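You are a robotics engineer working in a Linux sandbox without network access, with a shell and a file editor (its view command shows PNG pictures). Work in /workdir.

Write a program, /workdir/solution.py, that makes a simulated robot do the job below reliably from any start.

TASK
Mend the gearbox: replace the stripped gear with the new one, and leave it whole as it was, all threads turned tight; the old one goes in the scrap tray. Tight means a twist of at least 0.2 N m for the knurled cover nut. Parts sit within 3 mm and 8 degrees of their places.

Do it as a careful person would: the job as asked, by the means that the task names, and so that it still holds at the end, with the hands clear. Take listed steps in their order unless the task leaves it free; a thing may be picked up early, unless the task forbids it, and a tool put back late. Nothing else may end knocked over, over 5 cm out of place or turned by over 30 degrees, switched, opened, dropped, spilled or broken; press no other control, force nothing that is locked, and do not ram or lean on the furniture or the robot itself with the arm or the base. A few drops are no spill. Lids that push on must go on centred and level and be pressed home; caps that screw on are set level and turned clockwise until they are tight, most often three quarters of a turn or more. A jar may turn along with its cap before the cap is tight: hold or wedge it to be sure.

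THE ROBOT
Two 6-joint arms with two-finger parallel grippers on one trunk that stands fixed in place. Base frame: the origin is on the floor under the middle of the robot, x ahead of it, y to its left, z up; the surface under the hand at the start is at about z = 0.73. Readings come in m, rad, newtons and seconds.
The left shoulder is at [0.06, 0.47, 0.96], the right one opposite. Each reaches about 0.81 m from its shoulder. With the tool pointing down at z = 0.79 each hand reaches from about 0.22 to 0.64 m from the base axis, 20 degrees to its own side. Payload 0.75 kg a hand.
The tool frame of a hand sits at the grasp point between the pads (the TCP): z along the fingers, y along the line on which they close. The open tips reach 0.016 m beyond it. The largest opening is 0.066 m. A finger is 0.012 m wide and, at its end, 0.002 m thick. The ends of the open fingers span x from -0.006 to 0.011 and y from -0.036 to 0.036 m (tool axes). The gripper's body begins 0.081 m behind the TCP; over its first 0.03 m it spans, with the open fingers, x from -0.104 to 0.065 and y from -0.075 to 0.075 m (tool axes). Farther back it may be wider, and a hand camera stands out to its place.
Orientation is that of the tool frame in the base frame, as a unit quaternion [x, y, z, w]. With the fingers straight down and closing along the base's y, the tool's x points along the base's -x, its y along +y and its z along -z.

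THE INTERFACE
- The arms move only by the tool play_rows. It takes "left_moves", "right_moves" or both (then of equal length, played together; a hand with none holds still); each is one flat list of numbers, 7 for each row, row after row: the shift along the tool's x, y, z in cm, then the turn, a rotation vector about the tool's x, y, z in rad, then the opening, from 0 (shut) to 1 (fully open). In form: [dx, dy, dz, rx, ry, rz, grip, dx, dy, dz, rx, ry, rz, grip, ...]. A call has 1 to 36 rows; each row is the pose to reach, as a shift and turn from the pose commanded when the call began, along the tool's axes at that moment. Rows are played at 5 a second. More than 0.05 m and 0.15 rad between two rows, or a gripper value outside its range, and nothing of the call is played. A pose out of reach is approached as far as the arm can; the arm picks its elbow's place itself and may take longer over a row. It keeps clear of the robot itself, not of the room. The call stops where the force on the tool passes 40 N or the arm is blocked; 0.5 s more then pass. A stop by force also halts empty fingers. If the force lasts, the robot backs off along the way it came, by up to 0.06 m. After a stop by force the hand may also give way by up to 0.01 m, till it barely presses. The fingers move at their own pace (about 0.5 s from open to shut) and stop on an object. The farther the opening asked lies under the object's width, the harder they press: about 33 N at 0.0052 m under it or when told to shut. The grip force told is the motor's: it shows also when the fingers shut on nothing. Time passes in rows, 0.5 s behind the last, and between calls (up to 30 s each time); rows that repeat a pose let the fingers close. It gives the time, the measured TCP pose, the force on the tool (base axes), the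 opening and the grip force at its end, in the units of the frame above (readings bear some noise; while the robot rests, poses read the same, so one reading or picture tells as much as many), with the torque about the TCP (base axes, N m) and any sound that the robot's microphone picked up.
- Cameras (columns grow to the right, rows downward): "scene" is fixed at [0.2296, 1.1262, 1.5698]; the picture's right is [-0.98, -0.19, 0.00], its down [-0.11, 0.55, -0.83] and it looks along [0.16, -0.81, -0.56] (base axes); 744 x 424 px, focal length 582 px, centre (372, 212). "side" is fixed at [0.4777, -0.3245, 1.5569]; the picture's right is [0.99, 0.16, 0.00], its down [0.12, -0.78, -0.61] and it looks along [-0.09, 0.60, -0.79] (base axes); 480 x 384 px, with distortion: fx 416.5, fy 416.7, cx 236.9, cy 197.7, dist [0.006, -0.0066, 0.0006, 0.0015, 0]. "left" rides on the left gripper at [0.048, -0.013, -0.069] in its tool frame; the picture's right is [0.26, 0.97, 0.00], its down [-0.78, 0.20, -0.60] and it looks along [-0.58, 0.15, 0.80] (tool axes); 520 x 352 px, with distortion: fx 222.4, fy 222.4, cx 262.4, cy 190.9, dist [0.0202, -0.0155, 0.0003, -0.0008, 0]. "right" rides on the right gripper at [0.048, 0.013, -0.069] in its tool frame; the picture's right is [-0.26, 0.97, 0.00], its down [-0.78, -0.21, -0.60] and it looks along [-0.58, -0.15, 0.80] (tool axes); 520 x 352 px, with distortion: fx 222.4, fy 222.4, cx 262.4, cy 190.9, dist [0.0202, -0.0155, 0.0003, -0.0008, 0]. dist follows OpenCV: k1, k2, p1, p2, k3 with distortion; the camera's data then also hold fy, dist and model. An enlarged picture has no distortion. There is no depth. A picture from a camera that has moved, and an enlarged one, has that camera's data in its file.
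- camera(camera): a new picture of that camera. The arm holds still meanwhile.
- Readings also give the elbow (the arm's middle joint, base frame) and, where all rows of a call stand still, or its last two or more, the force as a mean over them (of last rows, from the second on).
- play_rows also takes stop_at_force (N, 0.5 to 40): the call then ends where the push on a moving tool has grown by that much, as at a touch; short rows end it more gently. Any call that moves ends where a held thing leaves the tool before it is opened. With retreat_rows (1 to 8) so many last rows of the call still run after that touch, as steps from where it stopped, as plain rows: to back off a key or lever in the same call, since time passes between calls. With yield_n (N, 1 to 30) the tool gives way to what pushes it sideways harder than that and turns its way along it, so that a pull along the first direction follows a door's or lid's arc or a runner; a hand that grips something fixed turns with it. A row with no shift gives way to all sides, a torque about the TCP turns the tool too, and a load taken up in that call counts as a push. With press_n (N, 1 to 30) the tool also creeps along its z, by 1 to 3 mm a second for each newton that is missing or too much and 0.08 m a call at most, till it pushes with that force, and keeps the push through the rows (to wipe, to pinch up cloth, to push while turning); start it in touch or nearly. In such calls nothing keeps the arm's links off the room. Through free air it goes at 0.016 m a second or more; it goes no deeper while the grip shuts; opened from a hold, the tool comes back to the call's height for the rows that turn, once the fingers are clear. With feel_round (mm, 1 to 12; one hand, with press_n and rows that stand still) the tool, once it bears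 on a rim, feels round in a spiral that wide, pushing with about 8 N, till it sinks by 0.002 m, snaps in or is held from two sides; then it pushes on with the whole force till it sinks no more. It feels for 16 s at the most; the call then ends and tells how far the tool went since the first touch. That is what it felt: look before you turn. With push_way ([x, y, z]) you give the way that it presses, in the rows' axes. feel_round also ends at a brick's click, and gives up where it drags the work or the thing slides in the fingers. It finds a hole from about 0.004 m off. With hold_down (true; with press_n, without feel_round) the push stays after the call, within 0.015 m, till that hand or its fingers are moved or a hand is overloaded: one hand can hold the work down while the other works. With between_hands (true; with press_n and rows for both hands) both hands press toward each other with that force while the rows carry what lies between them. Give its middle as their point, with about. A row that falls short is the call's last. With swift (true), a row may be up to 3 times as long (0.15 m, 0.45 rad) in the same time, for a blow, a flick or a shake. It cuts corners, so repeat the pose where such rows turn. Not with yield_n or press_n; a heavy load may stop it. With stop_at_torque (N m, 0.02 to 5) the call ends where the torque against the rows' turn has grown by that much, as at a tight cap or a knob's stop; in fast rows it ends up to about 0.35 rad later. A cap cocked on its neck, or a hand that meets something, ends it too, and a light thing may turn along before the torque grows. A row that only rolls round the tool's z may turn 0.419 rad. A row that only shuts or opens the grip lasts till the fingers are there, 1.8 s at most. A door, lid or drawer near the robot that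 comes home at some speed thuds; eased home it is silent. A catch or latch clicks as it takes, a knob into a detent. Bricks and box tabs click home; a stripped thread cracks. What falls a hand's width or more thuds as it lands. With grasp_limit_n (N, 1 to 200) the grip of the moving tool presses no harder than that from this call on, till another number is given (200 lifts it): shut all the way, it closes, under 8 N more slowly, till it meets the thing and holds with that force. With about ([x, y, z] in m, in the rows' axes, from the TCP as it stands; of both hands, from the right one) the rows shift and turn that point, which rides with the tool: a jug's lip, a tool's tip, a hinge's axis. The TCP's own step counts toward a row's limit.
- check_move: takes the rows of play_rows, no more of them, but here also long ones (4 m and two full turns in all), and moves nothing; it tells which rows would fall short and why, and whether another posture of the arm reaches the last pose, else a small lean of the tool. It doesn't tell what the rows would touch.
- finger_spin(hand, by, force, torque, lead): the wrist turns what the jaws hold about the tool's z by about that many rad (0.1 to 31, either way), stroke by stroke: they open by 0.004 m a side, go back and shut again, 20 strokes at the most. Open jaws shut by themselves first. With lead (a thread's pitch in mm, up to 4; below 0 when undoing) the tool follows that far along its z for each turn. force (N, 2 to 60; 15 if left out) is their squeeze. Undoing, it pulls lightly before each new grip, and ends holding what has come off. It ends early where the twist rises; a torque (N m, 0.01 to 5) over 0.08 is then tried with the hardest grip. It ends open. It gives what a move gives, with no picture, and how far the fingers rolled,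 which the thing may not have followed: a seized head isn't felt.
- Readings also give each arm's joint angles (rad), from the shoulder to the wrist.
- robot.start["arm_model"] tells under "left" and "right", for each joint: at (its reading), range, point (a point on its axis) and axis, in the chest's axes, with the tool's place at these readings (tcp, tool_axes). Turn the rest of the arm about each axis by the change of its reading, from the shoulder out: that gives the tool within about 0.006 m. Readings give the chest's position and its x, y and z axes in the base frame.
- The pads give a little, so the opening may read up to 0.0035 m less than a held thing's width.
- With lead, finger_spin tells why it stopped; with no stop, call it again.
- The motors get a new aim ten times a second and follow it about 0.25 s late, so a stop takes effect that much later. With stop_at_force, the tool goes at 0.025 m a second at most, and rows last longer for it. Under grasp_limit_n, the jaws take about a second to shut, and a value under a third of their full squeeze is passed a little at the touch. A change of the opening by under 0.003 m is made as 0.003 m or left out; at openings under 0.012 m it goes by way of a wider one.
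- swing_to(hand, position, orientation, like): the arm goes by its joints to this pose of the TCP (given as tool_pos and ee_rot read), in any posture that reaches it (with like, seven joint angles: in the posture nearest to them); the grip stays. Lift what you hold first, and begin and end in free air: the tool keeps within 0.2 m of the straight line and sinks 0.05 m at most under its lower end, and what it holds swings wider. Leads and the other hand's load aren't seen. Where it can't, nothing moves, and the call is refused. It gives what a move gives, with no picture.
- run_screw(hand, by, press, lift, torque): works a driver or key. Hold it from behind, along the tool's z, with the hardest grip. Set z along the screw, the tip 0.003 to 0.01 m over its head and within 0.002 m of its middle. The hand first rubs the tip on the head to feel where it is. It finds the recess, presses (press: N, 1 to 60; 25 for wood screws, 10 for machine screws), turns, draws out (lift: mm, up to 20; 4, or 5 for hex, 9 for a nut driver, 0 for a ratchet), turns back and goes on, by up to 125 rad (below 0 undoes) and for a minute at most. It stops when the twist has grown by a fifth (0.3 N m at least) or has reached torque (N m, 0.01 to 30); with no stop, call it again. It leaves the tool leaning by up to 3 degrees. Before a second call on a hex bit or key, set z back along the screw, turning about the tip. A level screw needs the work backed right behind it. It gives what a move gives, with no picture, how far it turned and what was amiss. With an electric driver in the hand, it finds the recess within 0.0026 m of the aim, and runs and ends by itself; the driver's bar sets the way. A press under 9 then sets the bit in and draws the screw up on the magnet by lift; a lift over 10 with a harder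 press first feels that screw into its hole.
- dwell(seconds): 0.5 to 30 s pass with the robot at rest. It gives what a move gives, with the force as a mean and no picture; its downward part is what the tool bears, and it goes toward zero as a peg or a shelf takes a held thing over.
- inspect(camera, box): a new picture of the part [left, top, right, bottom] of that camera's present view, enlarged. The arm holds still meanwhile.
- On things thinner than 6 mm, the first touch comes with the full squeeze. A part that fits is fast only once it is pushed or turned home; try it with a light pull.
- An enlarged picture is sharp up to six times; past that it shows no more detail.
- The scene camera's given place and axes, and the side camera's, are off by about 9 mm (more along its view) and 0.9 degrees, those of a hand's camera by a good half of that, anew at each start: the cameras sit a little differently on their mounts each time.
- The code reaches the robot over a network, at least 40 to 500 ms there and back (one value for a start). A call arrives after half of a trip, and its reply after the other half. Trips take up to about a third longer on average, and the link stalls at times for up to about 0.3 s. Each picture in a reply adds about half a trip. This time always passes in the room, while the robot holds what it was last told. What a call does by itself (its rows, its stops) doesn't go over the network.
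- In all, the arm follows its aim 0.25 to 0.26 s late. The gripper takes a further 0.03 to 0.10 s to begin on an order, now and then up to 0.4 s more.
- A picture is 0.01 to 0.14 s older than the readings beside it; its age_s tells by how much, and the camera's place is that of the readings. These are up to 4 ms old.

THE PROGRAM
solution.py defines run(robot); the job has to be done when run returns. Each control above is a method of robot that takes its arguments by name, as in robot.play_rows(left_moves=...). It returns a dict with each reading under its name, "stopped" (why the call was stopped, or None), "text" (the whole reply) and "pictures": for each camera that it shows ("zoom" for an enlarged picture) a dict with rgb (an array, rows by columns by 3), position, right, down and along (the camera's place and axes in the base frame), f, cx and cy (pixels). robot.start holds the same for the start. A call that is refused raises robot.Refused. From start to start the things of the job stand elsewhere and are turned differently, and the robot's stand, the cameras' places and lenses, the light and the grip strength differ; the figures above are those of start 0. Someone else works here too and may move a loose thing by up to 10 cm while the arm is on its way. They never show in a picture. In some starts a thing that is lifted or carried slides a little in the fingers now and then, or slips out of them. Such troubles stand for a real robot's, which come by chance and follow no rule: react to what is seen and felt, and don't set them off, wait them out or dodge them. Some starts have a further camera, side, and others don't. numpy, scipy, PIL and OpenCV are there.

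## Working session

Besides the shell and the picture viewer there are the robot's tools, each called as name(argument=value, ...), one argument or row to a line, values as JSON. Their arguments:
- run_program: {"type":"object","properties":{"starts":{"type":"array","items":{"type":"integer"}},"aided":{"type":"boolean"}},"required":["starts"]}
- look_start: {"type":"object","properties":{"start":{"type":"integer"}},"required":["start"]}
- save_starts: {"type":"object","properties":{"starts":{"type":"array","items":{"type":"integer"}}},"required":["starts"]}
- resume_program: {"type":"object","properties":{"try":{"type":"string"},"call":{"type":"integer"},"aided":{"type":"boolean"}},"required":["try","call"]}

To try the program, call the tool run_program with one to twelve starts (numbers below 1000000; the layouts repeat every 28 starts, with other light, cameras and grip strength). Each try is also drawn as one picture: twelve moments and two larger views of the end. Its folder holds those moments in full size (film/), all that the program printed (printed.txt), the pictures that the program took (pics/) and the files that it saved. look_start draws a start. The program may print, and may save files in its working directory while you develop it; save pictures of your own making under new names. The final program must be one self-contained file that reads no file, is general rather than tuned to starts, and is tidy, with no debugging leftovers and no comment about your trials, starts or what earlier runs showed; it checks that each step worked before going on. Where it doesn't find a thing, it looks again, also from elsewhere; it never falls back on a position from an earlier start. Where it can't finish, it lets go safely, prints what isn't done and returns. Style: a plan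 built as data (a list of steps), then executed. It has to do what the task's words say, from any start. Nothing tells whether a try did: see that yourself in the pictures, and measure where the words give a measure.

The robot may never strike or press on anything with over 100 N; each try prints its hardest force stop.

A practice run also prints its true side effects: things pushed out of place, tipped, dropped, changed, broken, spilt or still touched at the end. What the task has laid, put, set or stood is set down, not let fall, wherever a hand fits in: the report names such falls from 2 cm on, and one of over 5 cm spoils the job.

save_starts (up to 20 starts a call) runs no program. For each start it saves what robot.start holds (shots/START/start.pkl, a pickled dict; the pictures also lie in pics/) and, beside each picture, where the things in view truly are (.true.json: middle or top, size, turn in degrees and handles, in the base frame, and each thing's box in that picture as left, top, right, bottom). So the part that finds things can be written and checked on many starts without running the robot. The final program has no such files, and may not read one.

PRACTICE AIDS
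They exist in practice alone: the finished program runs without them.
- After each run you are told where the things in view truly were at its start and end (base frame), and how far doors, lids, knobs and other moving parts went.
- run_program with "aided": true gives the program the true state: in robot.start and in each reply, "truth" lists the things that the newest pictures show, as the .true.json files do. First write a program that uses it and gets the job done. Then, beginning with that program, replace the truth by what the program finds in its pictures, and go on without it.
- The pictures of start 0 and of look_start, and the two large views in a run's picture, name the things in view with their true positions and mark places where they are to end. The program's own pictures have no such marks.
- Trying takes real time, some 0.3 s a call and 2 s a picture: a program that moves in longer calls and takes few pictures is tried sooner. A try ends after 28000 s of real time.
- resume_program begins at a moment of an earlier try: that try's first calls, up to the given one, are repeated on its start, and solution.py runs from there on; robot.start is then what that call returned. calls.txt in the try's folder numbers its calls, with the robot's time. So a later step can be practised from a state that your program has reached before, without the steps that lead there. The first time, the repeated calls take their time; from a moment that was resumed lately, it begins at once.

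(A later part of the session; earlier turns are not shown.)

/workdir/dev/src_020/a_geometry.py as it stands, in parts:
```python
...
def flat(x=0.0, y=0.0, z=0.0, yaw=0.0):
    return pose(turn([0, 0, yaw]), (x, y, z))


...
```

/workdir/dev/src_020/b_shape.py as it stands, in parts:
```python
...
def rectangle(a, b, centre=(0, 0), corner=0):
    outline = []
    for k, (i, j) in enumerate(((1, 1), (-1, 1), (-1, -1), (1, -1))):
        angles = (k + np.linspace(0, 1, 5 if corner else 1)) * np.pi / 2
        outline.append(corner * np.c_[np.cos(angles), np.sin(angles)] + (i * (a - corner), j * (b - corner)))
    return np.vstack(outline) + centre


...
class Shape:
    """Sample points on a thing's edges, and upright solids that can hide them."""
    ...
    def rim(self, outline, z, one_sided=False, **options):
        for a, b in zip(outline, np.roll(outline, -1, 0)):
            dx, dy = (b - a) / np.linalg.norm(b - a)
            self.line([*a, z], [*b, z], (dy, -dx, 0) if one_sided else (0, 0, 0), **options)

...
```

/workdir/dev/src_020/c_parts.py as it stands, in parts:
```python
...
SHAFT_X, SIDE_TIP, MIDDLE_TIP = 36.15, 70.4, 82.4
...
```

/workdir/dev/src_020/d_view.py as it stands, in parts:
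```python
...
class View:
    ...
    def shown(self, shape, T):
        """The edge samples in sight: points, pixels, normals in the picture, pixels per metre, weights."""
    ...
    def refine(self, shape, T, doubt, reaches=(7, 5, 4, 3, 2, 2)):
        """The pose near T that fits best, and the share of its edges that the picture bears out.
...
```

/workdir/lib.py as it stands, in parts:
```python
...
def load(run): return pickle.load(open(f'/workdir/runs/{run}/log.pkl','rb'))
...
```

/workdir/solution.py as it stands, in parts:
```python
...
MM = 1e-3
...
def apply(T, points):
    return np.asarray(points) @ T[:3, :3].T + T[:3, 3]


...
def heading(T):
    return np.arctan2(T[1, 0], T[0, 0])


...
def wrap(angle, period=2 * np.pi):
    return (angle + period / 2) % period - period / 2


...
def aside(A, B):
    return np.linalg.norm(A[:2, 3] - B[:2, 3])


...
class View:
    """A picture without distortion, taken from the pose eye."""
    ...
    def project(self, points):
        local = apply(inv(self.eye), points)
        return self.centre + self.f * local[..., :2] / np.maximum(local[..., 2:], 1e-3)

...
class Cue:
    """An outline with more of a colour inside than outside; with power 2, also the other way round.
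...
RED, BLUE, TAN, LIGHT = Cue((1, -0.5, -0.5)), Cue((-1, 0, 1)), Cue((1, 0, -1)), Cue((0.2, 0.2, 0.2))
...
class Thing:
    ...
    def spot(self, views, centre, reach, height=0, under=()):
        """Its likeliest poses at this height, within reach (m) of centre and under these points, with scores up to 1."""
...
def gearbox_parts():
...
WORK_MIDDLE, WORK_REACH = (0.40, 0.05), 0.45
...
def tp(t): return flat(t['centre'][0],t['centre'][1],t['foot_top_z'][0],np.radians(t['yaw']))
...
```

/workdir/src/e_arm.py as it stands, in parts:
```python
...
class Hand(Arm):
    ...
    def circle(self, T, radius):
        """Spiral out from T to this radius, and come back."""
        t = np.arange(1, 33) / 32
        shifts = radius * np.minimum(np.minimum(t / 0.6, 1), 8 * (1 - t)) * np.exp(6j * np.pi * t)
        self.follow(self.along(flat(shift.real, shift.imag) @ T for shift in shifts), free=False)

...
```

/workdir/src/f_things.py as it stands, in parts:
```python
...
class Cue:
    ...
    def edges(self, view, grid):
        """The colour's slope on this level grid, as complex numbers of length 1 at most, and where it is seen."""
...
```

View /workdir/v/a.png

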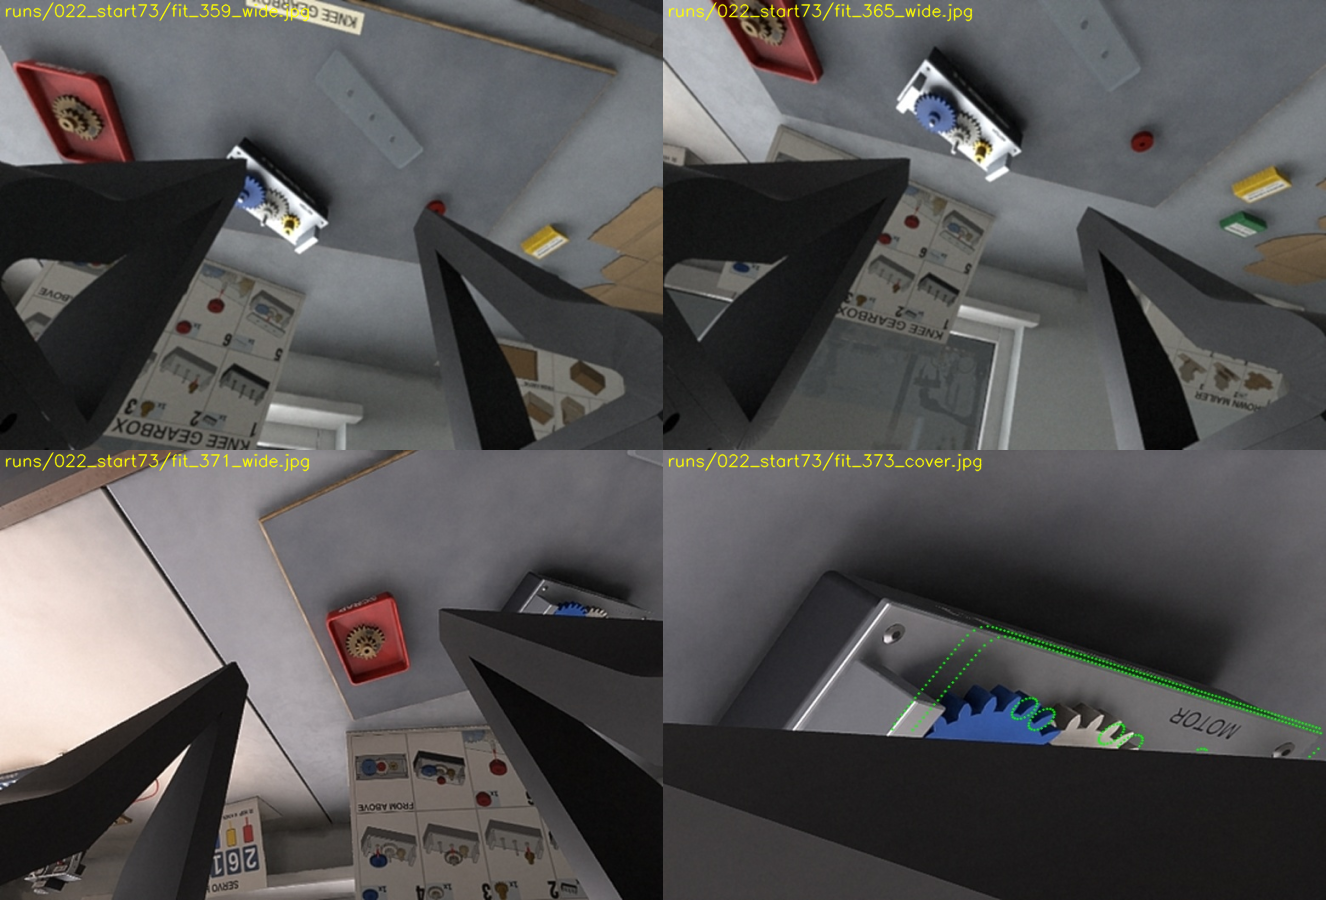

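```bash
cd /workdir && cat > t23.py <<'E'
import sys,os,re,glob
exec(open('/workdir/solution.py').read())
print=_print
np.set_printoptions(precision=2,suppress=True,linewidth=200)
NAMES={'nut':'knurled cover nut','cover':'gear cover','output gear':'output gear','stripped gear':'stripped gear','new gear':'new gear'}
def cases(tags,runs,first=0):
  for run in runs:
    d=pickle.load(open(run+'/log.pkl','rb')); tr={t['name']:t for t in d['start'].get('truth') or []}
    for i,(n,kw,o,x) in enumerate(d['log']):
        for t in o.get('truth') or []: tr[t['name']]=t
        for f in x.get('fits',[]):
            if f['tag'] in tags and i>=first:
                p=dict(list(o['pictures'].values())[0]); p['rgb']=cv2.imdecode(p['rgb'],1)
                v=View(p,f['eye']); v.blocked=cv2.imdecode(f['blocked'],0)
                yield run[5:],i+1+d['offset'],v,dict(tr),f
def inview(v,T,size):
    pts=apply(T,np.array([(a*size[0]/2,b*size[1]/2,8) for a in (-.9,0,.9) for b in (-.7,.7)])*MM); px=v.project(pts)
    ok=(px>2).all(1)&(px<v.size-3).all(1); px=np.clip(px,0,v.size-1).astype(int)
    return (ok&(v.blocked[px[:,1],px[:,0]]==0)).mean()
if __name__=='__main__':
  cov=gearbox_parts()[1]
  opts={'L5':(LIGHT,),'L2':(Cue((1,1,1),1,2),),'C3':(Cue((1,1,1),2,3),),'B2':(Cue((-1,.5,.5),1,2),),'L2B2':(Cue((1,1,1),1,2),Cue((-1,.5,.5),1,2)),'mix':(Cue((-1,1,1),1,3),)}
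  print(list(opts))
  for run,n,v,tr,f in cases(('wide',),sorted(glob.glob('runs/02[02]_start*')),100):
    t=tr['gear cover']; T=tp(t)
    if T[2,3]>.745 or inview(v,T,cov.size)<.9: continue
    out=[]
    for k,c in opts.items():
        cov.cues=c; G=cov.spot([v],WORK_MIDDLE,WORK_REACH)
        r=next((i for i,(g,s) in enumerate(G) if aside(g,T)<.035 and abs(wrap(heading(g)-heading(T),np.pi))<.2),None)
        out.append(f'{r}:{G[r][1]:.2f}/{G[0 if r else 1][1]:.2f}' if r is not None else f'-:    /{G[0][1]:.2f}')
    print(run[4:],n,*out,flush=True)
E
python3 t23.py
```

```text
['L5', 'L2', 'C3', 'B2', 'L2B2', 'mix']
start67 189 -:    /0.43 1:0.42/0.59 7:0.27/0.55 -:    /0.56 1:0.36/0.41 2:0.33/0.51
start73 359 -:    /0.37 4:0.33/0.46 -:    /0.65 -:    /0.43 0:0.32/0.32 -:    /0.41
start73 380 -:    /0.37 3:0.38/0.46 4:0.28/0.65 6:0.33/0.41 0:0.35/0.32 3:0.32/0.41
start73 402 -:    /0.39 -:    /0.45 -:    /0.65 -:    /0.43 3:0.29/0.33 -:    /0.43
start73 423 -:    /0.36 4:0.33/0.45 -:    /0.62 -:    /0.45 0:0.32/0.31 7:0.28/0.40
```

```bash
cd /workdir && cat > t24.py <<'E'
from t23 import *
def cshape(we,wh):
    shape = Shape(np.pi)
    for z, weight in ((8, 1), (0, 0.5)):
        shape.rim(rectangle(74.1, 19, corner=5), z, weight=weight / 2)
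        for x in (-SHAFT_X, 0, SHAFT_X):
            shape.rim(circle(3.6, (x, 0)), z, weight=weight * wh)
    shape.edges[np.abs(shape.edges[:,0])>.07,9]*=we
    return shape
S=[cshape(1,2),cshape(3,2),cshape(3,1.2)]
R=[]
for run,n,v,tr,f in cases(('cover',),sorted(glob.glob('runs/02[02]_start*'))):
    T=f['T']
    if f['q']<.5 and not (run=='022_start78' and n<357): continue
    if run=='022_start78' and n>=347:
        if n>356: continue
        T=T@flat(SHAFT_X*MM)
    row=[]
    for s in S:
        q=[v.refine(s,T@flat(x*MM),(.004,.002,.03,.1))[1] for x in (0,-SHAFT_X,SHAFT_X)]
        row+=[q[0],q[0]-max(q[1:])]
    R.append(row+[v.shown(S[0],T)[4].sum()/S[0].edges[:,9].sum()])
    if row[1]<.1 or row[0]<.58: print(run,n,np.array(R[-1]))
R=np.array(R); print(len(R)); print(np.percentile(R,[0,5,50],axis=0))
E
python3 t24.py
```

```text
020_start28 119 [0.62 0.01 0.59 0.06 0.57 0.07 0.89]
020_start28 127 [ 0.68 -0.03  0.63  0.02  0.59  0.06  0.84]
020_start28 131 [0.83 0.04 0.81 0.14 0.79 0.18 0.84]
020_start28 140 [0.74 0.02 0.75 0.13 0.74 0.16 0.9 ]
020_start28 277 [0.76 0.01 0.75 0.1  0.74 0.14 0.9 ]
020_start28 281 [0.74 0.03 0.72 0.11 0.71 0.14 0.9 ]
020_start28 287 [0.83 0.05 0.81 0.14 0.8  0.19 0.84]
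020_start28 292 [ 0.61 -0.06  0.57  0.    0.55  0.03  0.84]
020_start28 306 [0.64 0.04 0.61 0.07 0.6  0.09 0.9 ]
020_start29 131 [0.71 0.02 0.71 0.09 0.72 0.12 0.91]
020_start29 139 [0.74 0.04 0.72 0.14 0.7  0.13 0.85]
020_start29 144 [0.82 0.03 0.81 0.13 0.82 0.17 0.85]
020_start29 153 [0.81 0.04 0.82 0.16 0.84 0.2  0.91]
020_start29 284 [0.81 0.06 0.82 0.17 0.84 0.22 0.9 ]
020_start29 288 [0.81 0.05 0.82 0.17 0.83 0.21 0.9 ]
020_start29 296 [0.83 0.03 0.82 0.13 0.83 0.18 0.84]
020_start29 302 [0.69 0.01 0.67 0.09 0.67 0.11 0.84]
020_start29 315 [0.72 0.07 0.74 0.15 0.75 0.2  0.9 ]
020_start30 133 [0.82 0.06 0.83 0.24 0.85 0.3  0.9 ]
020_start30 142 [ 0.82 -0.01  0.8   0.09  0.81  0.1   0.84]
020_start30 146 [0.91 0.09 0.92 0.23 0.92 0.28 0.83]
020_start30 156 [0.87 0.06 0.86 0.15 0.88 0.19 0.9 ]
020_start30 406 [0.87 0.05 0.86 0.15 0.87 0.19 0.91]
020_start30 410 [0.85 0.06 0.84 0.15 0.85 0.19 0.9 ]
020_start30 423 [0.83 0.02 0.81 0.1  0.82 0.15 0.83]
020_start30 436 [0.8  0.06 0.81 0.17 0.84 0.21 0.9 ]
020_start31 149 [0.68 0.05 0.67 0.1  0.66 0.11 0.93]
020_start31 159 [0.77 0.   0.76 0.09 0.76 0.12 0.87]
020_start31 163 [0.87 0.04 0.85 0.13 0.84 0.16 0.86]
020_start31 172 [0.84 0.04 0.83 0.13 0.85 0.17 0.94]
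020_start31 419 [0.85 0.03 0.83 0.12 0.85 0.16 0.94]
020_start31 423 [0.83 0.03 0.81 0.12 0.82 0.14 0.93]
020_start31 432 [0.87 0.05 0.85 0.14 0.84 0.18 0.86]
020_start31 437 [0.72 0.   0.72 0.07 0.72 0.11 0.86]
020_start31 453 [0.7  0.05 0.69 0.11 0.69 0.13 0.93]
020_start32 123 [0.67 0.08 0.68 0.16 0.67 0.17 0.93]
020_start32 129 [ 0.7  -0.03  0.72  0.02  0.73  0.05  0.86]
020_start32 133 [0.84 0.05 0.85 0.17 0.85 0.22 0.86]
020_start32 142 [0.78 0.04 0.77 0.12 0.77 0.15 0.92]
020_start32 296 [0.75 0.04 0.73 0.1  0.74 0.13 0.92]
020_start32 300 [0.72 0.05 0.71 0.13 0.72 0.16 0.92]
020_start32 306 [0.78 0.06 0.79 0.16 0.79 0.21 0.86]
020_start32 311 [0.69 0.04 0.7  0.12 0.69 0.14 0.86]
020_start32 325 [0.65 0.07 0.67 0.17 0.66 0.19 0.93]
020_start33 131 [ 0.63 -0.01  0.6   0.02  0.61  0.05  0.91]
020_start33 138 [ 0.71 -0.06  0.67 -0.05  0.68 -0.05  0.86]
020_start33 142 [0.85 0.05 0.85 0.16 0.84 0.21 0.86]
020_start33 151 [0.76 0.03 0.75 0.12 0.75 0.17 0.91]
020_start33 326 [0.78 0.04 0.78 0.12 0.78 0.16 0.92]
020_start33 330 [0.77 0.05 0.77 0.15 0.77 0.18 0.91]
020_start33 337 [0.88 0.06 0.88 0.19 0.88 0.24 0.86]
020_start33 342 [ 0.69 -0.03  0.65 -0.    0.65  0.02  0.85]
020_start33 355 [0.67 0.05 0.68 0.13 0.69 0.17 0.92]
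020_start36 139 [0.71 0.04 0.73 0.13 0.74 0.16 0.9 ]
020_start36 150 [0.82 0.04 0.82 0.11 0.82 0.13 0.84]
020_start36 154 [0.9  0.09 0.91 0.22 0.91 0.27 0.84]
020_start36 163 [0.78 0.01 0.76 0.09 0.76 0.12 0.89]
020_start36 299 [0.78 0.02 0.76 0.1  0.76 0.11 0.91]
020_start36 303 [0.75 0.04 0.74 0.11 0.73 0.13 0.9 ]
020_start36 311 [0.89 0.09 0.89 0.22 0.89 0.27 0.84]
020_start36 316 [0.77 0.02 0.78 0.11 0.8  0.15 0.84]
020_start36 328 [0.67 0.06 0.69 0.16 0.69 0.2  0.9 ]
020_start41 150 [0.65 0.05 0.63 0.09 0.61 0.08 0.92]
020_start41 159 [ 0.74 -0.03  0.69 -0.    0.67  0.    0.86]
020_start41 163 [0.91 0.09 0.92 0.21 0.92 0.25 0.87]
020_start41 172 [0.83 0.03 0.82 0.12 0.83 0.15 0.93]
020_start41 370 [0.82 0.03 0.8  0.11 0.8  0.13 0.94]
020_start41 374 [0.8  0.03 0.78 0.1  0.78 0.12 0.93]
020_start41 381 [0.9  0.09 0.91 0.21 0.91 0.25 0.86]
020_start41 386 [0.7  0.01 0.66 0.03 0.65 0.04 0.87]
020_start41 397 [0.73 0.04 0.72 0.09 0.7  0.1  0.93]
020_start44 143 [0.7  0.08 0.72 0.18 0.73 0.22 0.92]
020_start44 150 [0.8  0.05 0.81 0.12 0.83 0.14 0.86]
020_start44 154 [0.89 0.06 0.89 0.17 0.89 0.22 0.86]
020_start44 163 [0.85 0.07 0.87 0.17 0.87 0.21 0.93]
020_start44 306 [0.85 0.06 0.86 0.16 0.86 0.2  0.93]
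020_start44 310 [0.88 0.07 0.88 0.17 0.89 0.22 0.92]
020_start44 318 [0.91 0.09 0.91 0.2  0.9  0.25 0.86]
020_start44 323 [0.79 0.06 0.82 0.13 0.84 0.13 0.86]
020_start44 337 [0.74 0.03 0.76 0.11 0.78 0.14 0.93]
020_start54 144 [0.56 0.04 0.54 0.08 0.51 0.09 0.89]
020_start54 152 [ 0.54 -0.07  0.56 -0.03  0.55 -0.01  0.83]
020_start54 156 [0.84 0.03 0.82 0.12 0.81 0.14 0.83]
020_start54 164 [0.75 0.03 0.75 0.13 0.75 0.16 0.9 ]
020_start54 313 [0.76 0.04 0.76 0.13 0.77 0.17 0.9 ]
020_start54 317 [0.75 0.03 0.74 0.12 0.73 0.15 0.89]
020_start54 327 [0.84 0.01 0.83 0.09 0.83 0.13 0.84]
020_start54 332 [ 0.51 -0.03  0.5   0.04  0.48  0.08  0.84]
020_start54 338 [ 0.5  -0.03  0.49  0.05  0.47  0.04  0.84]
020_start54 339 [ 0.52 -0.04  0.51  0.05  0.48  0.05  0.84]
020_start54 351 [0.54 0.06 0.52 0.09 0.5  0.09 0.9 ]
022_start63 142 [0.68 0.08 0.66 0.05 0.66 0.17 0.91]
022_start63 148 [0.74 0.05 0.72 0.15 0.71 0.13 0.85]
022_start63 152 [0.86 0.05 0.86 0.16 0.87 0.2  0.85]
022_start63 161 [0.79 0.02 0.79 0.11 0.8  0.15 0.91]
022_start63 325 [0.8  0.03 0.79 0.11 0.79 0.15 0.92]
022_start63 329 [0.78 0.02 0.76 0.09 0.77 0.11 0.9 ]
022_start63 338 [0.88 0.06 0.88 0.17 0.88 0.22 0.84]
022_start63 343 [0.76 0.06 0.75 0.16 0.74 0.18 0.85]
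022_start63 355 [0.67 0.02 0.64 0.06 0.63 0.07 0.91]
022_start65 141 [0.73 0.08 0.74 0.17 0.74 0.19 0.92]
022_start65 147 [0.78 0.03 0.8  0.08 0.82 0.12 0.86]
022_start65 151 [0.83 0.03 0.79 0.1  0.78 0.13 0.86]
022_start65 160 [0.79 0.04 0.76 0.11 0.76 0.14 0.92]
022_start65 327 [0.79 0.04 0.77 0.11 0.77 0.14 0.93]
022_start65 331 [0.77 0.04 0.74 0.11 0.73 0.13 0.92]
022_start65 339 [0.84 0.03 0.81 0.12 0.8  0.16 0.86]
022_start65 344 [0.83 0.09 0.84 0.2  0.85 0.24 0.86]
022_start65 358 [0.74 0.08 0.75 0.18 0.76 0.22 0.92]
022_start66 138 [0.71 0.08 0.73 0.17 0.7  0.15 0.91]
022_start66 149 [ 0.76 -0.    0.73  0.07  0.75  0.13  0.84]
022_start66 154 [0.79 0.04 0.77 0.12 0.79 0.17 0.84]
022_start66 163 [0.86 0.05 0.87 0.16 0.89 0.2  0.91]
022_start66 327 [0.85 0.06 0.86 0.17 0.89 0.21 0.91]
022_start66 331 [0.82 0.03 0.84 0.15 0.87 0.19 0.9 ]
022_start66 338 [0.79 0.03 0.78 0.12 0.8  0.18 0.84]
022_start66 344 [ 0.77 -0.01  0.76  0.1   0.78  0.15  0.84]
022_start66 356 [0.74 0.04 0.76 0.14 0.79 0.17 0.9 ]
022_start67 141 [0.74 0.06 0.75 0.13 0.77 0.17 0.9 ]
022_start67 150 [0.79 0.04 0.81 0.16 0.83 0.22 0.84]
022_start67 154 [0.81 0.02 0.82 0.15 0.84 0.2  0.84]
022_start67 163 [0.87 0.05 0.87 0.15 0.89 0.2  0.9 ]
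022_start67 325 [0.85 0.05 0.86 0.17 0.89 0.21 0.91]
022_start67 329 [0.84 0.03 0.85 0.15 0.87 0.2  0.9 ]
022_start67 337 [0.81 0.02 0.81 0.13 0.82 0.18 0.84]
022_start67 342 [0.78 0.05 0.8  0.17 0.82 0.23 0.84]
022_start67 354 [0.7  0.08 0.71 0.17 0.74 0.2  0.9 ]
022_start68 137 [0.82 0.09 0.83 0.25 0.84 0.27 0.88]
022_start68 144 [0.86 0.08 0.86 0.2  0.87 0.25 0.83]
022_start68 148 [0.89 0.08 0.9  0.22 0.91 0.27 0.83]
022_start68 157 [0.81 0.04 0.8  0.14 0.8  0.18 0.88]
022_start68 295 [0.82 0.05 0.81 0.14 0.81 0.18 0.88]
022_start68 299 [0.79 0.04 0.78 0.13 0.78 0.16 0.88]
022_start68 305 [0.89 0.08 0.9  0.22 0.91 0.27 0.83]
022_start68 310 [0.87 0.07 0.88 0.16 0.89 0.2  0.83]
022_start68 322 [0.81 0.09 0.82 0.2  0.85 0.23 0.88]
022_start70 157 [0.78 0.07 0.79 0.16 0.8  0.19 0.91]
022_start70 168 [0.86 0.06 0.87 0.11 0.88 0.14 0.85]
022_start70 172 [0.88 0.07 0.89 0.19 0.89 0.25 0.85]
022_start70 180 [0.86 0.05 0.85 0.14 0.86 0.17 0.9 ]
022_start70 322 [0.85 0.05 0.84 0.15 0.85 0.18 0.91]
022_start70 326 [0.83 0.05 0.81 0.13 0.81 0.16 0.91]
022_start70 336 [0.9  0.05 0.9  0.18 0.91 0.23 0.85]
022_start70 341 [0.8  0.02 0.82 0.09 0.83 0.13 0.85]
022_start71 152 [0.72 0.01 0.74 0.11 0.76 0.17 0.84]
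022_start71 156 [0.84 0.03 0.84 0.14 0.84 0.18 0.84]
022_start71 165 [0.86 0.05 0.85 0.15 0.87 0.18 0.91]
022_start71 330 [0.86 0.05 0.84 0.14 0.86 0.17 0.92]
022_start71 334 [0.85 0.04 0.83 0.13 0.83 0.16 0.91]
022_start71 340 [0.84 0.05 0.84 0.16 0.84 0.21 0.84]
022_start71 345 [0.77 0.   0.77 0.05 0.78 0.1  0.85]
022_start71 357 [0.67 0.09 0.69 0.16 0.7  0.19 0.91]
022_start73 139 [0.69 0.02 0.66 0.07 0.65 0.08 0.91]
022_start73 146 [ 0.7  -0.01  0.68  0.    0.67  0.02  0.85]
022_start73 151 [0.76 0.03 0.76 0.14 0.77 0.18 0.85]
022_start73 160 [0.81 0.07 0.83 0.18 0.85 0.21 0.91]
022_start73 340 [0.83 0.06 0.84 0.17 0.87 0.21 0.92]
022_start73 344 [0.78 0.05 0.79 0.15 0.82 0.19 0.91]
022_start73 353 [0.79 0.05 0.78 0.15 0.8  0.2  0.85]
022_start73 395 [ 0.54 -0.1   0.47 -0.08  0.5  -0.03  0.41]
022_start73 416 [ 0.54 -0.11  0.47 -0.1   0.51 -0.05  0.39]
022_start74 140 [0.73 0.06 0.74 0.15 0.76 0.18 0.9 ]
022_start74 146 [0.79 0.02 0.79 0.12 0.81 0.15 0.84]
022_start74 151 [0.89 0.09 0.9  0.21 0.91 0.26 0.84]
022_start74 159 [0.86 0.04 0.86 0.15 0.87 0.19 0.9 ]
022_start74 291 [0.85 0.06 0.85 0.17 0.86 0.2  0.9 ]
022_start74 295 [0.85 0.05 0.85 0.15 0.86 0.19 0.89]
022_start74 301 [0.9  0.09 0.91 0.21 0.91 0.27 0.84]
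022_start74 307 [0.79 0.   0.79 0.07 0.8  0.09 0.84]
022_start74 319 [0.75 0.09 0.76 0.18 0.78 0.19 0.9 ]
022_start76 133 [0.65 0.05 0.64 0.1  0.64 0.11 0.91]
022_start76 145 [ 0.72 -0.03  0.69  0.07  0.68  0.07  0.85]
022_start76 150 [0.7  0.02 0.71 0.12 0.73 0.18 0.85]
022_start76 159 [0.8  0.05 0.81 0.15 0.84 0.19 0.91]
022_start76 444 [0.79 0.04 0.82 0.16 0.85 0.19 0.91]
022_start76 448 [0.78 0.03 0.8  0.14 0.83 0.18 0.92]
022_start76 454 [0.72 0.02 0.72 0.12 0.75 0.17 0.85]
022_start76 460 [ 0.71 -0.02  0.67  0.06  0.66  0.07  0.86]
022_start76 473 [0.73 0.04 0.72 0.11 0.73 0.14 0.92]
022_start77 141 [0.64 0.04 0.62 0.09 0.59 0.09 0.9 ]
022_start77 149 [ 0.6  -0.    0.57  0.07  0.53  0.05  0.84]
022_start77 150 [0.62 0.01 0.59 0.09 0.54 0.05 0.84]
022_start77 154 [0.82 0.01 0.77 0.08 0.75 0.11 0.85]
022_start77 163 [0.74 0.02 0.71 0.08 0.7  0.11 0.9 ]
022_start77 367 [0.75 0.02 0.74 0.09 0.73 0.12 0.91]
022_start77 371 [0.75 0.01 0.71 0.08 0.7  0.11 0.9 ]
022_start77 377 [0.82 0.01 0.79 0.1  0.77 0.13 0.84]
022_start77 382 [ 0.63 -0.06  0.59 -0.08  0.56 -0.09  0.84]
022_start77 395 [0.69 0.07 0.68 0.13 0.66 0.16 0.9 ]
022_start78 140 [0.57 0.05 0.56 0.08 0.56 0.08 0.9 ]
022_start78 153 [ 0.5  -0.01  0.49  0.04  0.47  0.03  0.84]
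022_start78 154 [ 0.5  -0.    0.48  0.    0.46  0.01  0.84]
022_start78 158 [ 0.61 -0.04  0.62  0.06  0.63  0.11  0.84]
022_start78 167 [0.64 0.   0.58 0.02 0.56 0.02 0.9 ]
022_start78 343 [0.64 0.01 0.58 0.03 0.55 0.03 0.9 ]
022_start78 347 [ 0.61 -0.02  0.57  0.02  0.55  0.02  0.91]
022_start78 355 [0.67 0.07 0.67 0.15 0.67 0.17 0.85]
022_start78 356 [0.65 0.09 0.65 0.16 0.65 0.18 0.86]
201
[[ 0.5  -0.11  0.47 -0.1   0.46 -0.09  0.39]
 [ 0.57 -0.03  0.56  0.02  0.54  0.02  0.83]
 [ 0.78  0.04  0.77  0.13  0.78  0.16  0.89]]
```

```bash
cd /workdir && python3 - <<'E'
import pickle,re,numpy as np
for s in (67,73,76,77):
    run=f'runs/022_start{s}'; txt=open(run+'/log.txt').read(); d=pickle.load(open(run+'/log.pkl','rb'))
    for n in map(int,re.findall(r'\[(\d+)\] PRINT Trouble: the left hand stopped',txt)):
        out=[]
        for i in range(n-4,n+1):
            name,kw,o,x=d['log'][i-1]
            if name=='play_rows': out.append(f"z{o['left_tool_pos'][2]*1e3:.0f} gap{o['left_grip_width']*1e3:.1f} F{o['left_grip_force']:.0f}")
        print(s,n,' | '.join(out))
print(o['stopped'], {k:v for k,v in o.items() if 'sound' in k or 'heard' in k})
E
```

```text
67 184 z841 gap13.3 F10 | z854 gap13.3 F10 | z868 gap13.3 F10 | z870 gap0.0 F0
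73 172 z822 gap25.1 F0 | z821 gap25.1 F0 | z815 gap25.1 F0 | z815 gap13.4 F10 | z827 gap5.8 F33
73 354 z760 gap37.1 F10 | z770 gap37.1 F10 | z779 gap37.1 F10 | z856 gap17.9 F0
76 179 z815 gap25.2 F0 | z815 gap13.3 F10 | z828 gap13.3 F10 | z839 gap13.3 F10 | z854 gap0.0 F6
76 196 z821 gap25.0 F0 | z815 gap25.0 F0 | z815 gap13.3 F10 | z826 gap13.3 F10 | z842 gap0.0 F15
76 319 z777 gap12.6 F11 | z786 gap12.4 F11 | z795 gap12.4 F11 | z880 gap0.0 F1
77 321 z776 gap24.8 F0 | z776 gap24.8 F0 | z777 gap12.7 F10 | z786 gap12.7 F10 | z796 gap0.0 F24
stopped in row 7 (left hand): the held thing left the tool; the commanded pose is now the measured one {}
```

```bash
cd /workdir && ls && wc -l src/*.py && cat mk.sh
```

```text
__pycache__
dev
ed.py
lg.sh
lib.py
mk.sh
mock.py
mont.py
pics
runs
shots
sm.sh
smoke.py
solution.py
src
start0
starts.txt
t1.py
t10.py
t11.py
t12.py
t13.py
t14.py
t15.py
t16.py
t17.py
t18.py
t19.py
t2.py
t20.py
t21.py
t22.py
t23.py
t24.py
t3.py
t4.py
t5.py
t6.py
t7.py
t8.py
t9.py
v
   81 src/a_geometry.py
   92 src/b_shape.py
  125 src/c_parts.py
  136 src/d_view.py
  333 src/e_arm.py
  147 src/f_things.py
  188 src/g_bench.py
   97 src/h_route.py
  369 src/i_job.py
   35 src/x0.py
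   89 src/x1.py
   55 src/x2.py
   14 src/x3.py
   54 src/x4.py
   27 src/x5.py
   45 src/x6.py
   23 src/x7.py
   62 src/y_dbg.py
   26 src/z_full.py
 1998 total
#!/bin/bash
cd /workdir/src; cat a_geometry.py b_shape.py c_parts.py d_view.py e_arm.py f_things.py g_bench.py h_route.py i_job.py y_dbg.py ${1:-z_full.py} > ../solution.py; python3 -m py_compile ../solution.py
```

```bash
cd /workdir && cat src/a_geometry.py src/b_shape.py src/c_parts.py
```

```text
from dataclasses import dataclass
from functools import lru_cache

import cv2
import numpy as np
from scipy.optimize import least_squares
from scipy.spatial.transform import Rotation

MM = 1e-3
DEG = np.pi / 180
UP = np.array([0.0, 0.0, 1.0])


class Trouble(Exception):
    """A step did not work."""


# ---------------------------------------------------------------- poses (4 x 4 matrices)

def turn(vector):
    return cv2.Rodrigues(np.array(vector, float))[0]


def turn_vector(R):
    return Rotation.from_matrix(R).as_rotvec()


def pose(R=None, p=(0, 0, 0)):
    T = np.eye(4)
    T[:3, 3] = p
    if R is not None:
        T[:3, :3] = R
    return T


def flat(x=0.0, y=0.0, z=0.0, yaw=0.0):
    return pose(turn([0, 0, yaw]), (x, y, z))


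def raised(T, mm):
    return flat(z=mm * MM) @ T


def inv(T):
    return pose(T[:3, :3].T, -T[:3, :3].T @ T[:3, 3])


def apply(T, points):
    return np.asarray(points) @ T[:3, :3].T + T[:3, 3]


def down(yaw):
    """Fingers straight down; the hand's camera looks along yaw."""
    return turn([0, 0, yaw]) @ np.diag([-1.0, 1.0, -1.0])


def heading(T):
    return np.arctan2(T[1, 0], T[0, 0])


def tilt(T):
    return np.arccos(np.clip(T[2, 2], -1, 1))


def levelled(T):
    return flat(*T[:3, 3], heading(T))


def wrap(angle, period=2 * np.pi):
    return (angle + period / 2) % period - period / 2


def apart(A, B):
    """Distance and angle between two poses."""
    return np.linalg.norm(A[:3, 3] - B[:3, 3]), np.linalg.norm(turn_vector(A[:3, :3].T @ B[:3, :3]))


def aside(A, B):
    return np.linalg.norm(A[:2, 3] - B[:2, 3])


# ---------------------------------------------------------------- edge models (built in mm, kept in m)

def circle(radius, centre=(0, 0), count=None):
    angles = np.linspace(0, 2 * np.pi, count or int(np.clip(radius * 6, 16, 48)), endpoint=False)
    return radius * np.c_[np.cos(angles), np.sin(angles)] + centre


def rectangle(a, b, centre=(0, 0), corner=0):
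    outline = []
    for k, (i, j) in enumerate(((1, 1), (-1, 1), (-1, -1), (1, -1))):
        angles = (k + np.linspace(0, 1, 5 if corner else 1)) * np.pi / 2
        outline.append(corner * np.c_[np.cos(angles), np.sin(angles)] + (i * (a - corner), j * (b - corner)))
    return np.vstack(outline) + centre


def toothed(count, flank, phase=0.0):
    """A gear's outline; flank lists (radius, half width) from a tooth's root to its tip."""
    radii, widths = np.array(flank, float).T
    angles = np.r_[-widths / radii, (widths / radii)[::-1]]
    angles = (angles + phase + np.arange(count)[:, None] * 2 * np.pi / count).ravel()
    return np.tile(np.r_[radii, radii[::-1]], count)[:, None] * np.c_[np.cos(angles), np.sin(angles)]


class Shape:
    """Sample points on a thing's edges, and upright solids that can hide them."""

    def __init__(self, period=2 * np.pi):
        self.period = period
        self.edges = np.zeros((0, 10))
        self.posts = np.zeros((0, 4))
        self.solids = []

    @property
    def points(self):
        return self.edges[:, :3]

    @property
    def middle(self):
        return (self.points.min(0) + self.points.max(0)) / 2

    def line(self, a, b, facing=(0, 0, 0), step=1.5, weight=1.0):
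        a, b = np.array(a, float), np.array(b, float)
        length = np.linalg.norm(b - a)
        count = max(1, round(length / step))
        points = a + (np.arange(count)[:, None] + 0.5) / count * (b - a)
        rest = [*(b - a) / length, *facing, weight * min(1, length / count)]
        self.edges = np.vstack([self.edges, np.c_[points * MM, np.tile(rest, (count, 1))]])

    def rim(self, outline, z, one_sided=False, **options):
        for a, b in zip(outline, np.roll(outline, -1, 0)):
            dx, dy = (b - a) / np.linalg.norm(b - a)
            self.line([*a, z], [*b, z], (dy, -dx, 0) if one_sided else (0, 0, 0), **options)

    def solid(self, outline, foot, top):
        low = outline.min(0) - 1
        mask = np.zeros(np.ceil((outline.max(0) + 1 - low) * 5).astype(int)[::-1], np.uint8)
        cv2.fillPoly(mask, [np.round((outline - low) * 80).astype(np.int32)], 1, shift=4)
        self.solids.append((cv2.erode(mask, np.ones((5, 5), np.uint8)) > 0, low * MM, foot * MM, top * MM))

    def prism(self, outline, foot, top, **options):
        self.rim(outline, top, **options)
        self.rim(outline, foot, one_sided=True, **options)
        self.solid(outline, foot, top)

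    def post(self, radius, foot, top, centre=(0, 0)):
        """The two sides of an upright cylinder, wherever it is seen from."""
        heights = np.arange(foot + 0.7, top - 0.5, 1.2)
        self.posts = np.vstack([self.posts, [np.array([*centre, z, radius]) * MM for z in heights]])

    def samples(self, eye):
        centres, radii = self.posts[:, :3], self.posts[:, 3:]
        towards = eye[:2] - centres[:, :2]
        bearing = np.arctan2(towards[:, 1], towards[:, 0])
        spread = np.arccos(np.minimum(radii[:, 0] / np.linalg.norm(towards, axis=1), 1))
        sides = [centres + radii * np.c_[np.cos(a), np.sin(a), 0 * a] for a in (bearing - spread, bearing + spread)]
        sides = np.c_[np.vstack(sides), np.tile([0, 0, 1, 0, 0, 0, 1], (2 * len(radii), 1))]
        return np.vstack([self.edges, sides])

    def hides(self, points, eye):
        hidden, rays = np.zeros(len(points), bool), eye - points
        rise = np.where(np.abs(rays[:, 2]) < 1e-6, 1e-6, rays[:, 2])
        for mask, low, foot, top in self.solids:
            a, b = (foot + 2e-4 - points[:, 2]) / rise, (top - 2e-4 - points[:, 2]) / rise
            enter, leave = np.maximum(np.minimum(a, b), 0.002), np.minimum(np.maximum(a, b), 1)
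            k = np.nonzero((leave > enter) & ~hidden)[0]
            along = enter[k, None] + (leave - enter)[k, None] * np.linspace(0, 1, 9)
            cells = np.round((points[k, None, :2] + along[..., None] * rays[k, None, :2] - low) * 5000).astype(int)
            cells = np.clip(cells, 0, np.array(mask.shape[::-1]) - 1)
            hidden[k] = mask[cells[..., 1], cells[..., 0]].any(1)
        return hidden


# ---------------------------------------------------------------- the parts (mm, from each one's foot)

BOARD_Z = 0.742
SHAFT_X, SIDE_TIP, MIDDLE_TIP = 36.15, 70.4, 82.4
TEETH_TOP, NUT_HOME, PITCH = 45, 72, 1.0
PAD = np.array([2.5, 0, 11]) * MM
WHEEL_FLANK = [(21.62, 1.57), (23, 1.6), (24.3, 1.24), (25.82, 0.44)]
PINION_FLANK = [(9.6, 1.55), (11, 1.56), (12.3, 1.21), (13.74, 0.42)]
FINGER_HULLS = [
    [(8.1, 0, 16.5), (-1.7, 0, 16.1), (8.1, 1.6, 16.5), (-1.7, 1.6, 16.1),
     (19, 6, -40), (19, 27, -40), (-25, 6.5, -50), (-25, 30, -50)],
    [(19, 5.5, -40), (19, 30, -40), (25, 7, -46), (25, 33, -46), (29, 7, -52), (29, 35, -52),
     (29, 7.5, -59), (29, 37, -59), (22, 8, -62), (22, 37, -62), (-20, 7, -52), (-20, 33, -52)]]


def finger_shape(gap):
    shape = Shape()
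    for side in (-1, 1):
        for a, b, weight in (((8.1, 0.06, 16.45), (-1.7, -0.06, 16.1), 2),
                             ((8.1, 0.06, 16.45), (8.1, 1.63, 16.45), 2),
                             ((-1.7, -0.06, 16.1), (-17.8, 4.43, -28.63), 2),
                             ((8.1, 1.63, 16.45), (15.9, 18.9, -22.31), 2),
                             ((8.1, 0.06, 16.45), (14.3, 3.55, -15.85), 0.6),
                             ((1.9, 1.85, -1.4), (-8.4, 4.73, -30.3), 1),
                             ((1.9, 1.85, -1.4), (6.03, 4.16, -23.08), 1)):
            ends = (np.array([a, b]) + (0, gap / 2, 0)) * (1, side, 1)
            shape.line(*ends, step=0.7, weight=weight)
    return shape


def hub(shape, foot, top, centre=(0, 0)):
    shape.rim(circle(7.05, centre), top)
    shape.post(7.05, foot, top, centre)
    shape.solid(circle(7.05, centre), foot, top)


@lru_cache(None)
def housing_shape(mounted):
    """The housing, with those parts on it that are named in mounted."""
    shape = Shape()
    shape.rim(rectangle(76, 35), 36)
    for side in (-1, 1):
        wall = rectangle(4.6, 19.85, (side * 69.6, 0))
        shape.prism(wall, 36, 63.6)
        for corner in wall:
            shape.line([*corner, 37], [*corner, 63])
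    hub(shape, 46, 63.1, (-SHAFT_X, 0))
    shape.solid(circle(13.7, (-SHAFT_X, 0)), 37, 45)
    for name, x, wheel in (('middle', 0, 37), ('output', SHAFT_X, 46.5)):
        if name in mounted:
            shape.solid(circle(25, (x, 0)), wheel, wheel + 8)
            hub(shape, 56, 63, (x, 0))
        else:
            shape.rim(circle(6, (x, 0)), 37)
            shape.post(3, 38, 64, (x, 0))
    if 'cover' in mounted:
        shape.rim(rectangle(74.1, 19, corner=5), 72)
        shape.rim(rectangle(74.1, 19, corner=5), 64, one_sided=True)
        for side in (-1, 1):
            shape.rim(circle(3.6, (side * SHAFT_X, 0)), 72)
    else:
        for x, top in ((-SHAFT_X, SIDE_TIP), (0, MIDDLE_TIP), (SHAFT_X, SIDE_TIP)):
            shape.rim(circle(1.92, (x, 0)), top)
            shape.post(3, 64, top - 1.5, (x, 0))
            shape.solid(circle(3, (x, 0)), 36, top - 1.2)
    if 'nut' in mounted:
        shape.solid(circle(13), 77, 92)
    return shape


@lru_cache(None)
def nut_shape():
    shape = Shape(15 * DEG)
    shape.prism(circle(1, count=48) * np.tile([13, 12.3], 24)[:, None], 5, 15, step=0.85)
    shape.rim(circle(3.35), 15)
    return shape


@lru_cache(None)
def motor_pinion_shape():
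    shape = Shape(30 * DEG)
    shape.prism(toothed(12, PINION_FLANK), 0, 8)
    hub(shape, 8, 26)
    shape.solid(circle(3), 26, 33)
    return shape


@lru_cache(None)
def cover_shape():
    shape = Shape(np.pi)
    for z, weight in ((8, 1), (0, 0.5)):
        shape.rim(rectangle(74.1, 19, corner=5), z, weight=weight / 2)
        for x in (-SHAFT_X, 0, SHAFT_X):
            shape.rim(circle(3.6, (x, 0)), z, weight=weight * 2)
    return shape


@lru_cache(None)
def tray_shape():
    """Only its silhouette: the rim on the far side and the foot on the near side."""
    shape = Shape(np.pi)
    shape.rim(rectangle(42, 54.5, corner=8)[::-1], 21, one_sided=True)
    shape.rim(rectangle(40, 52.5, corner=8), 0.5, one_sided=True)
    return shape


@lru_cache(None)
def middle_gear_shape():
    shape = Shape(30 * DEG)
    shape.prism(toothed(24, WHEEL_FLANK), 0, 8)
    shape.prism(toothed(12, PINION_FLANK, 7.5 * DEG), 8, 18)
    hub(shape, 18, 26)
    shape.rim(circle(3.15), 26)
    return shape


@lru_cache(None)
def output_gear_shape():
    shape = Shape(15 * DEG)
    shape.prism(toothed(24, WHEEL_FLANK), 9.6, 17.45)
    hub(shape, 17.5, 26)
    shape.rim(circle(3.15), 26)
    return shape
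```

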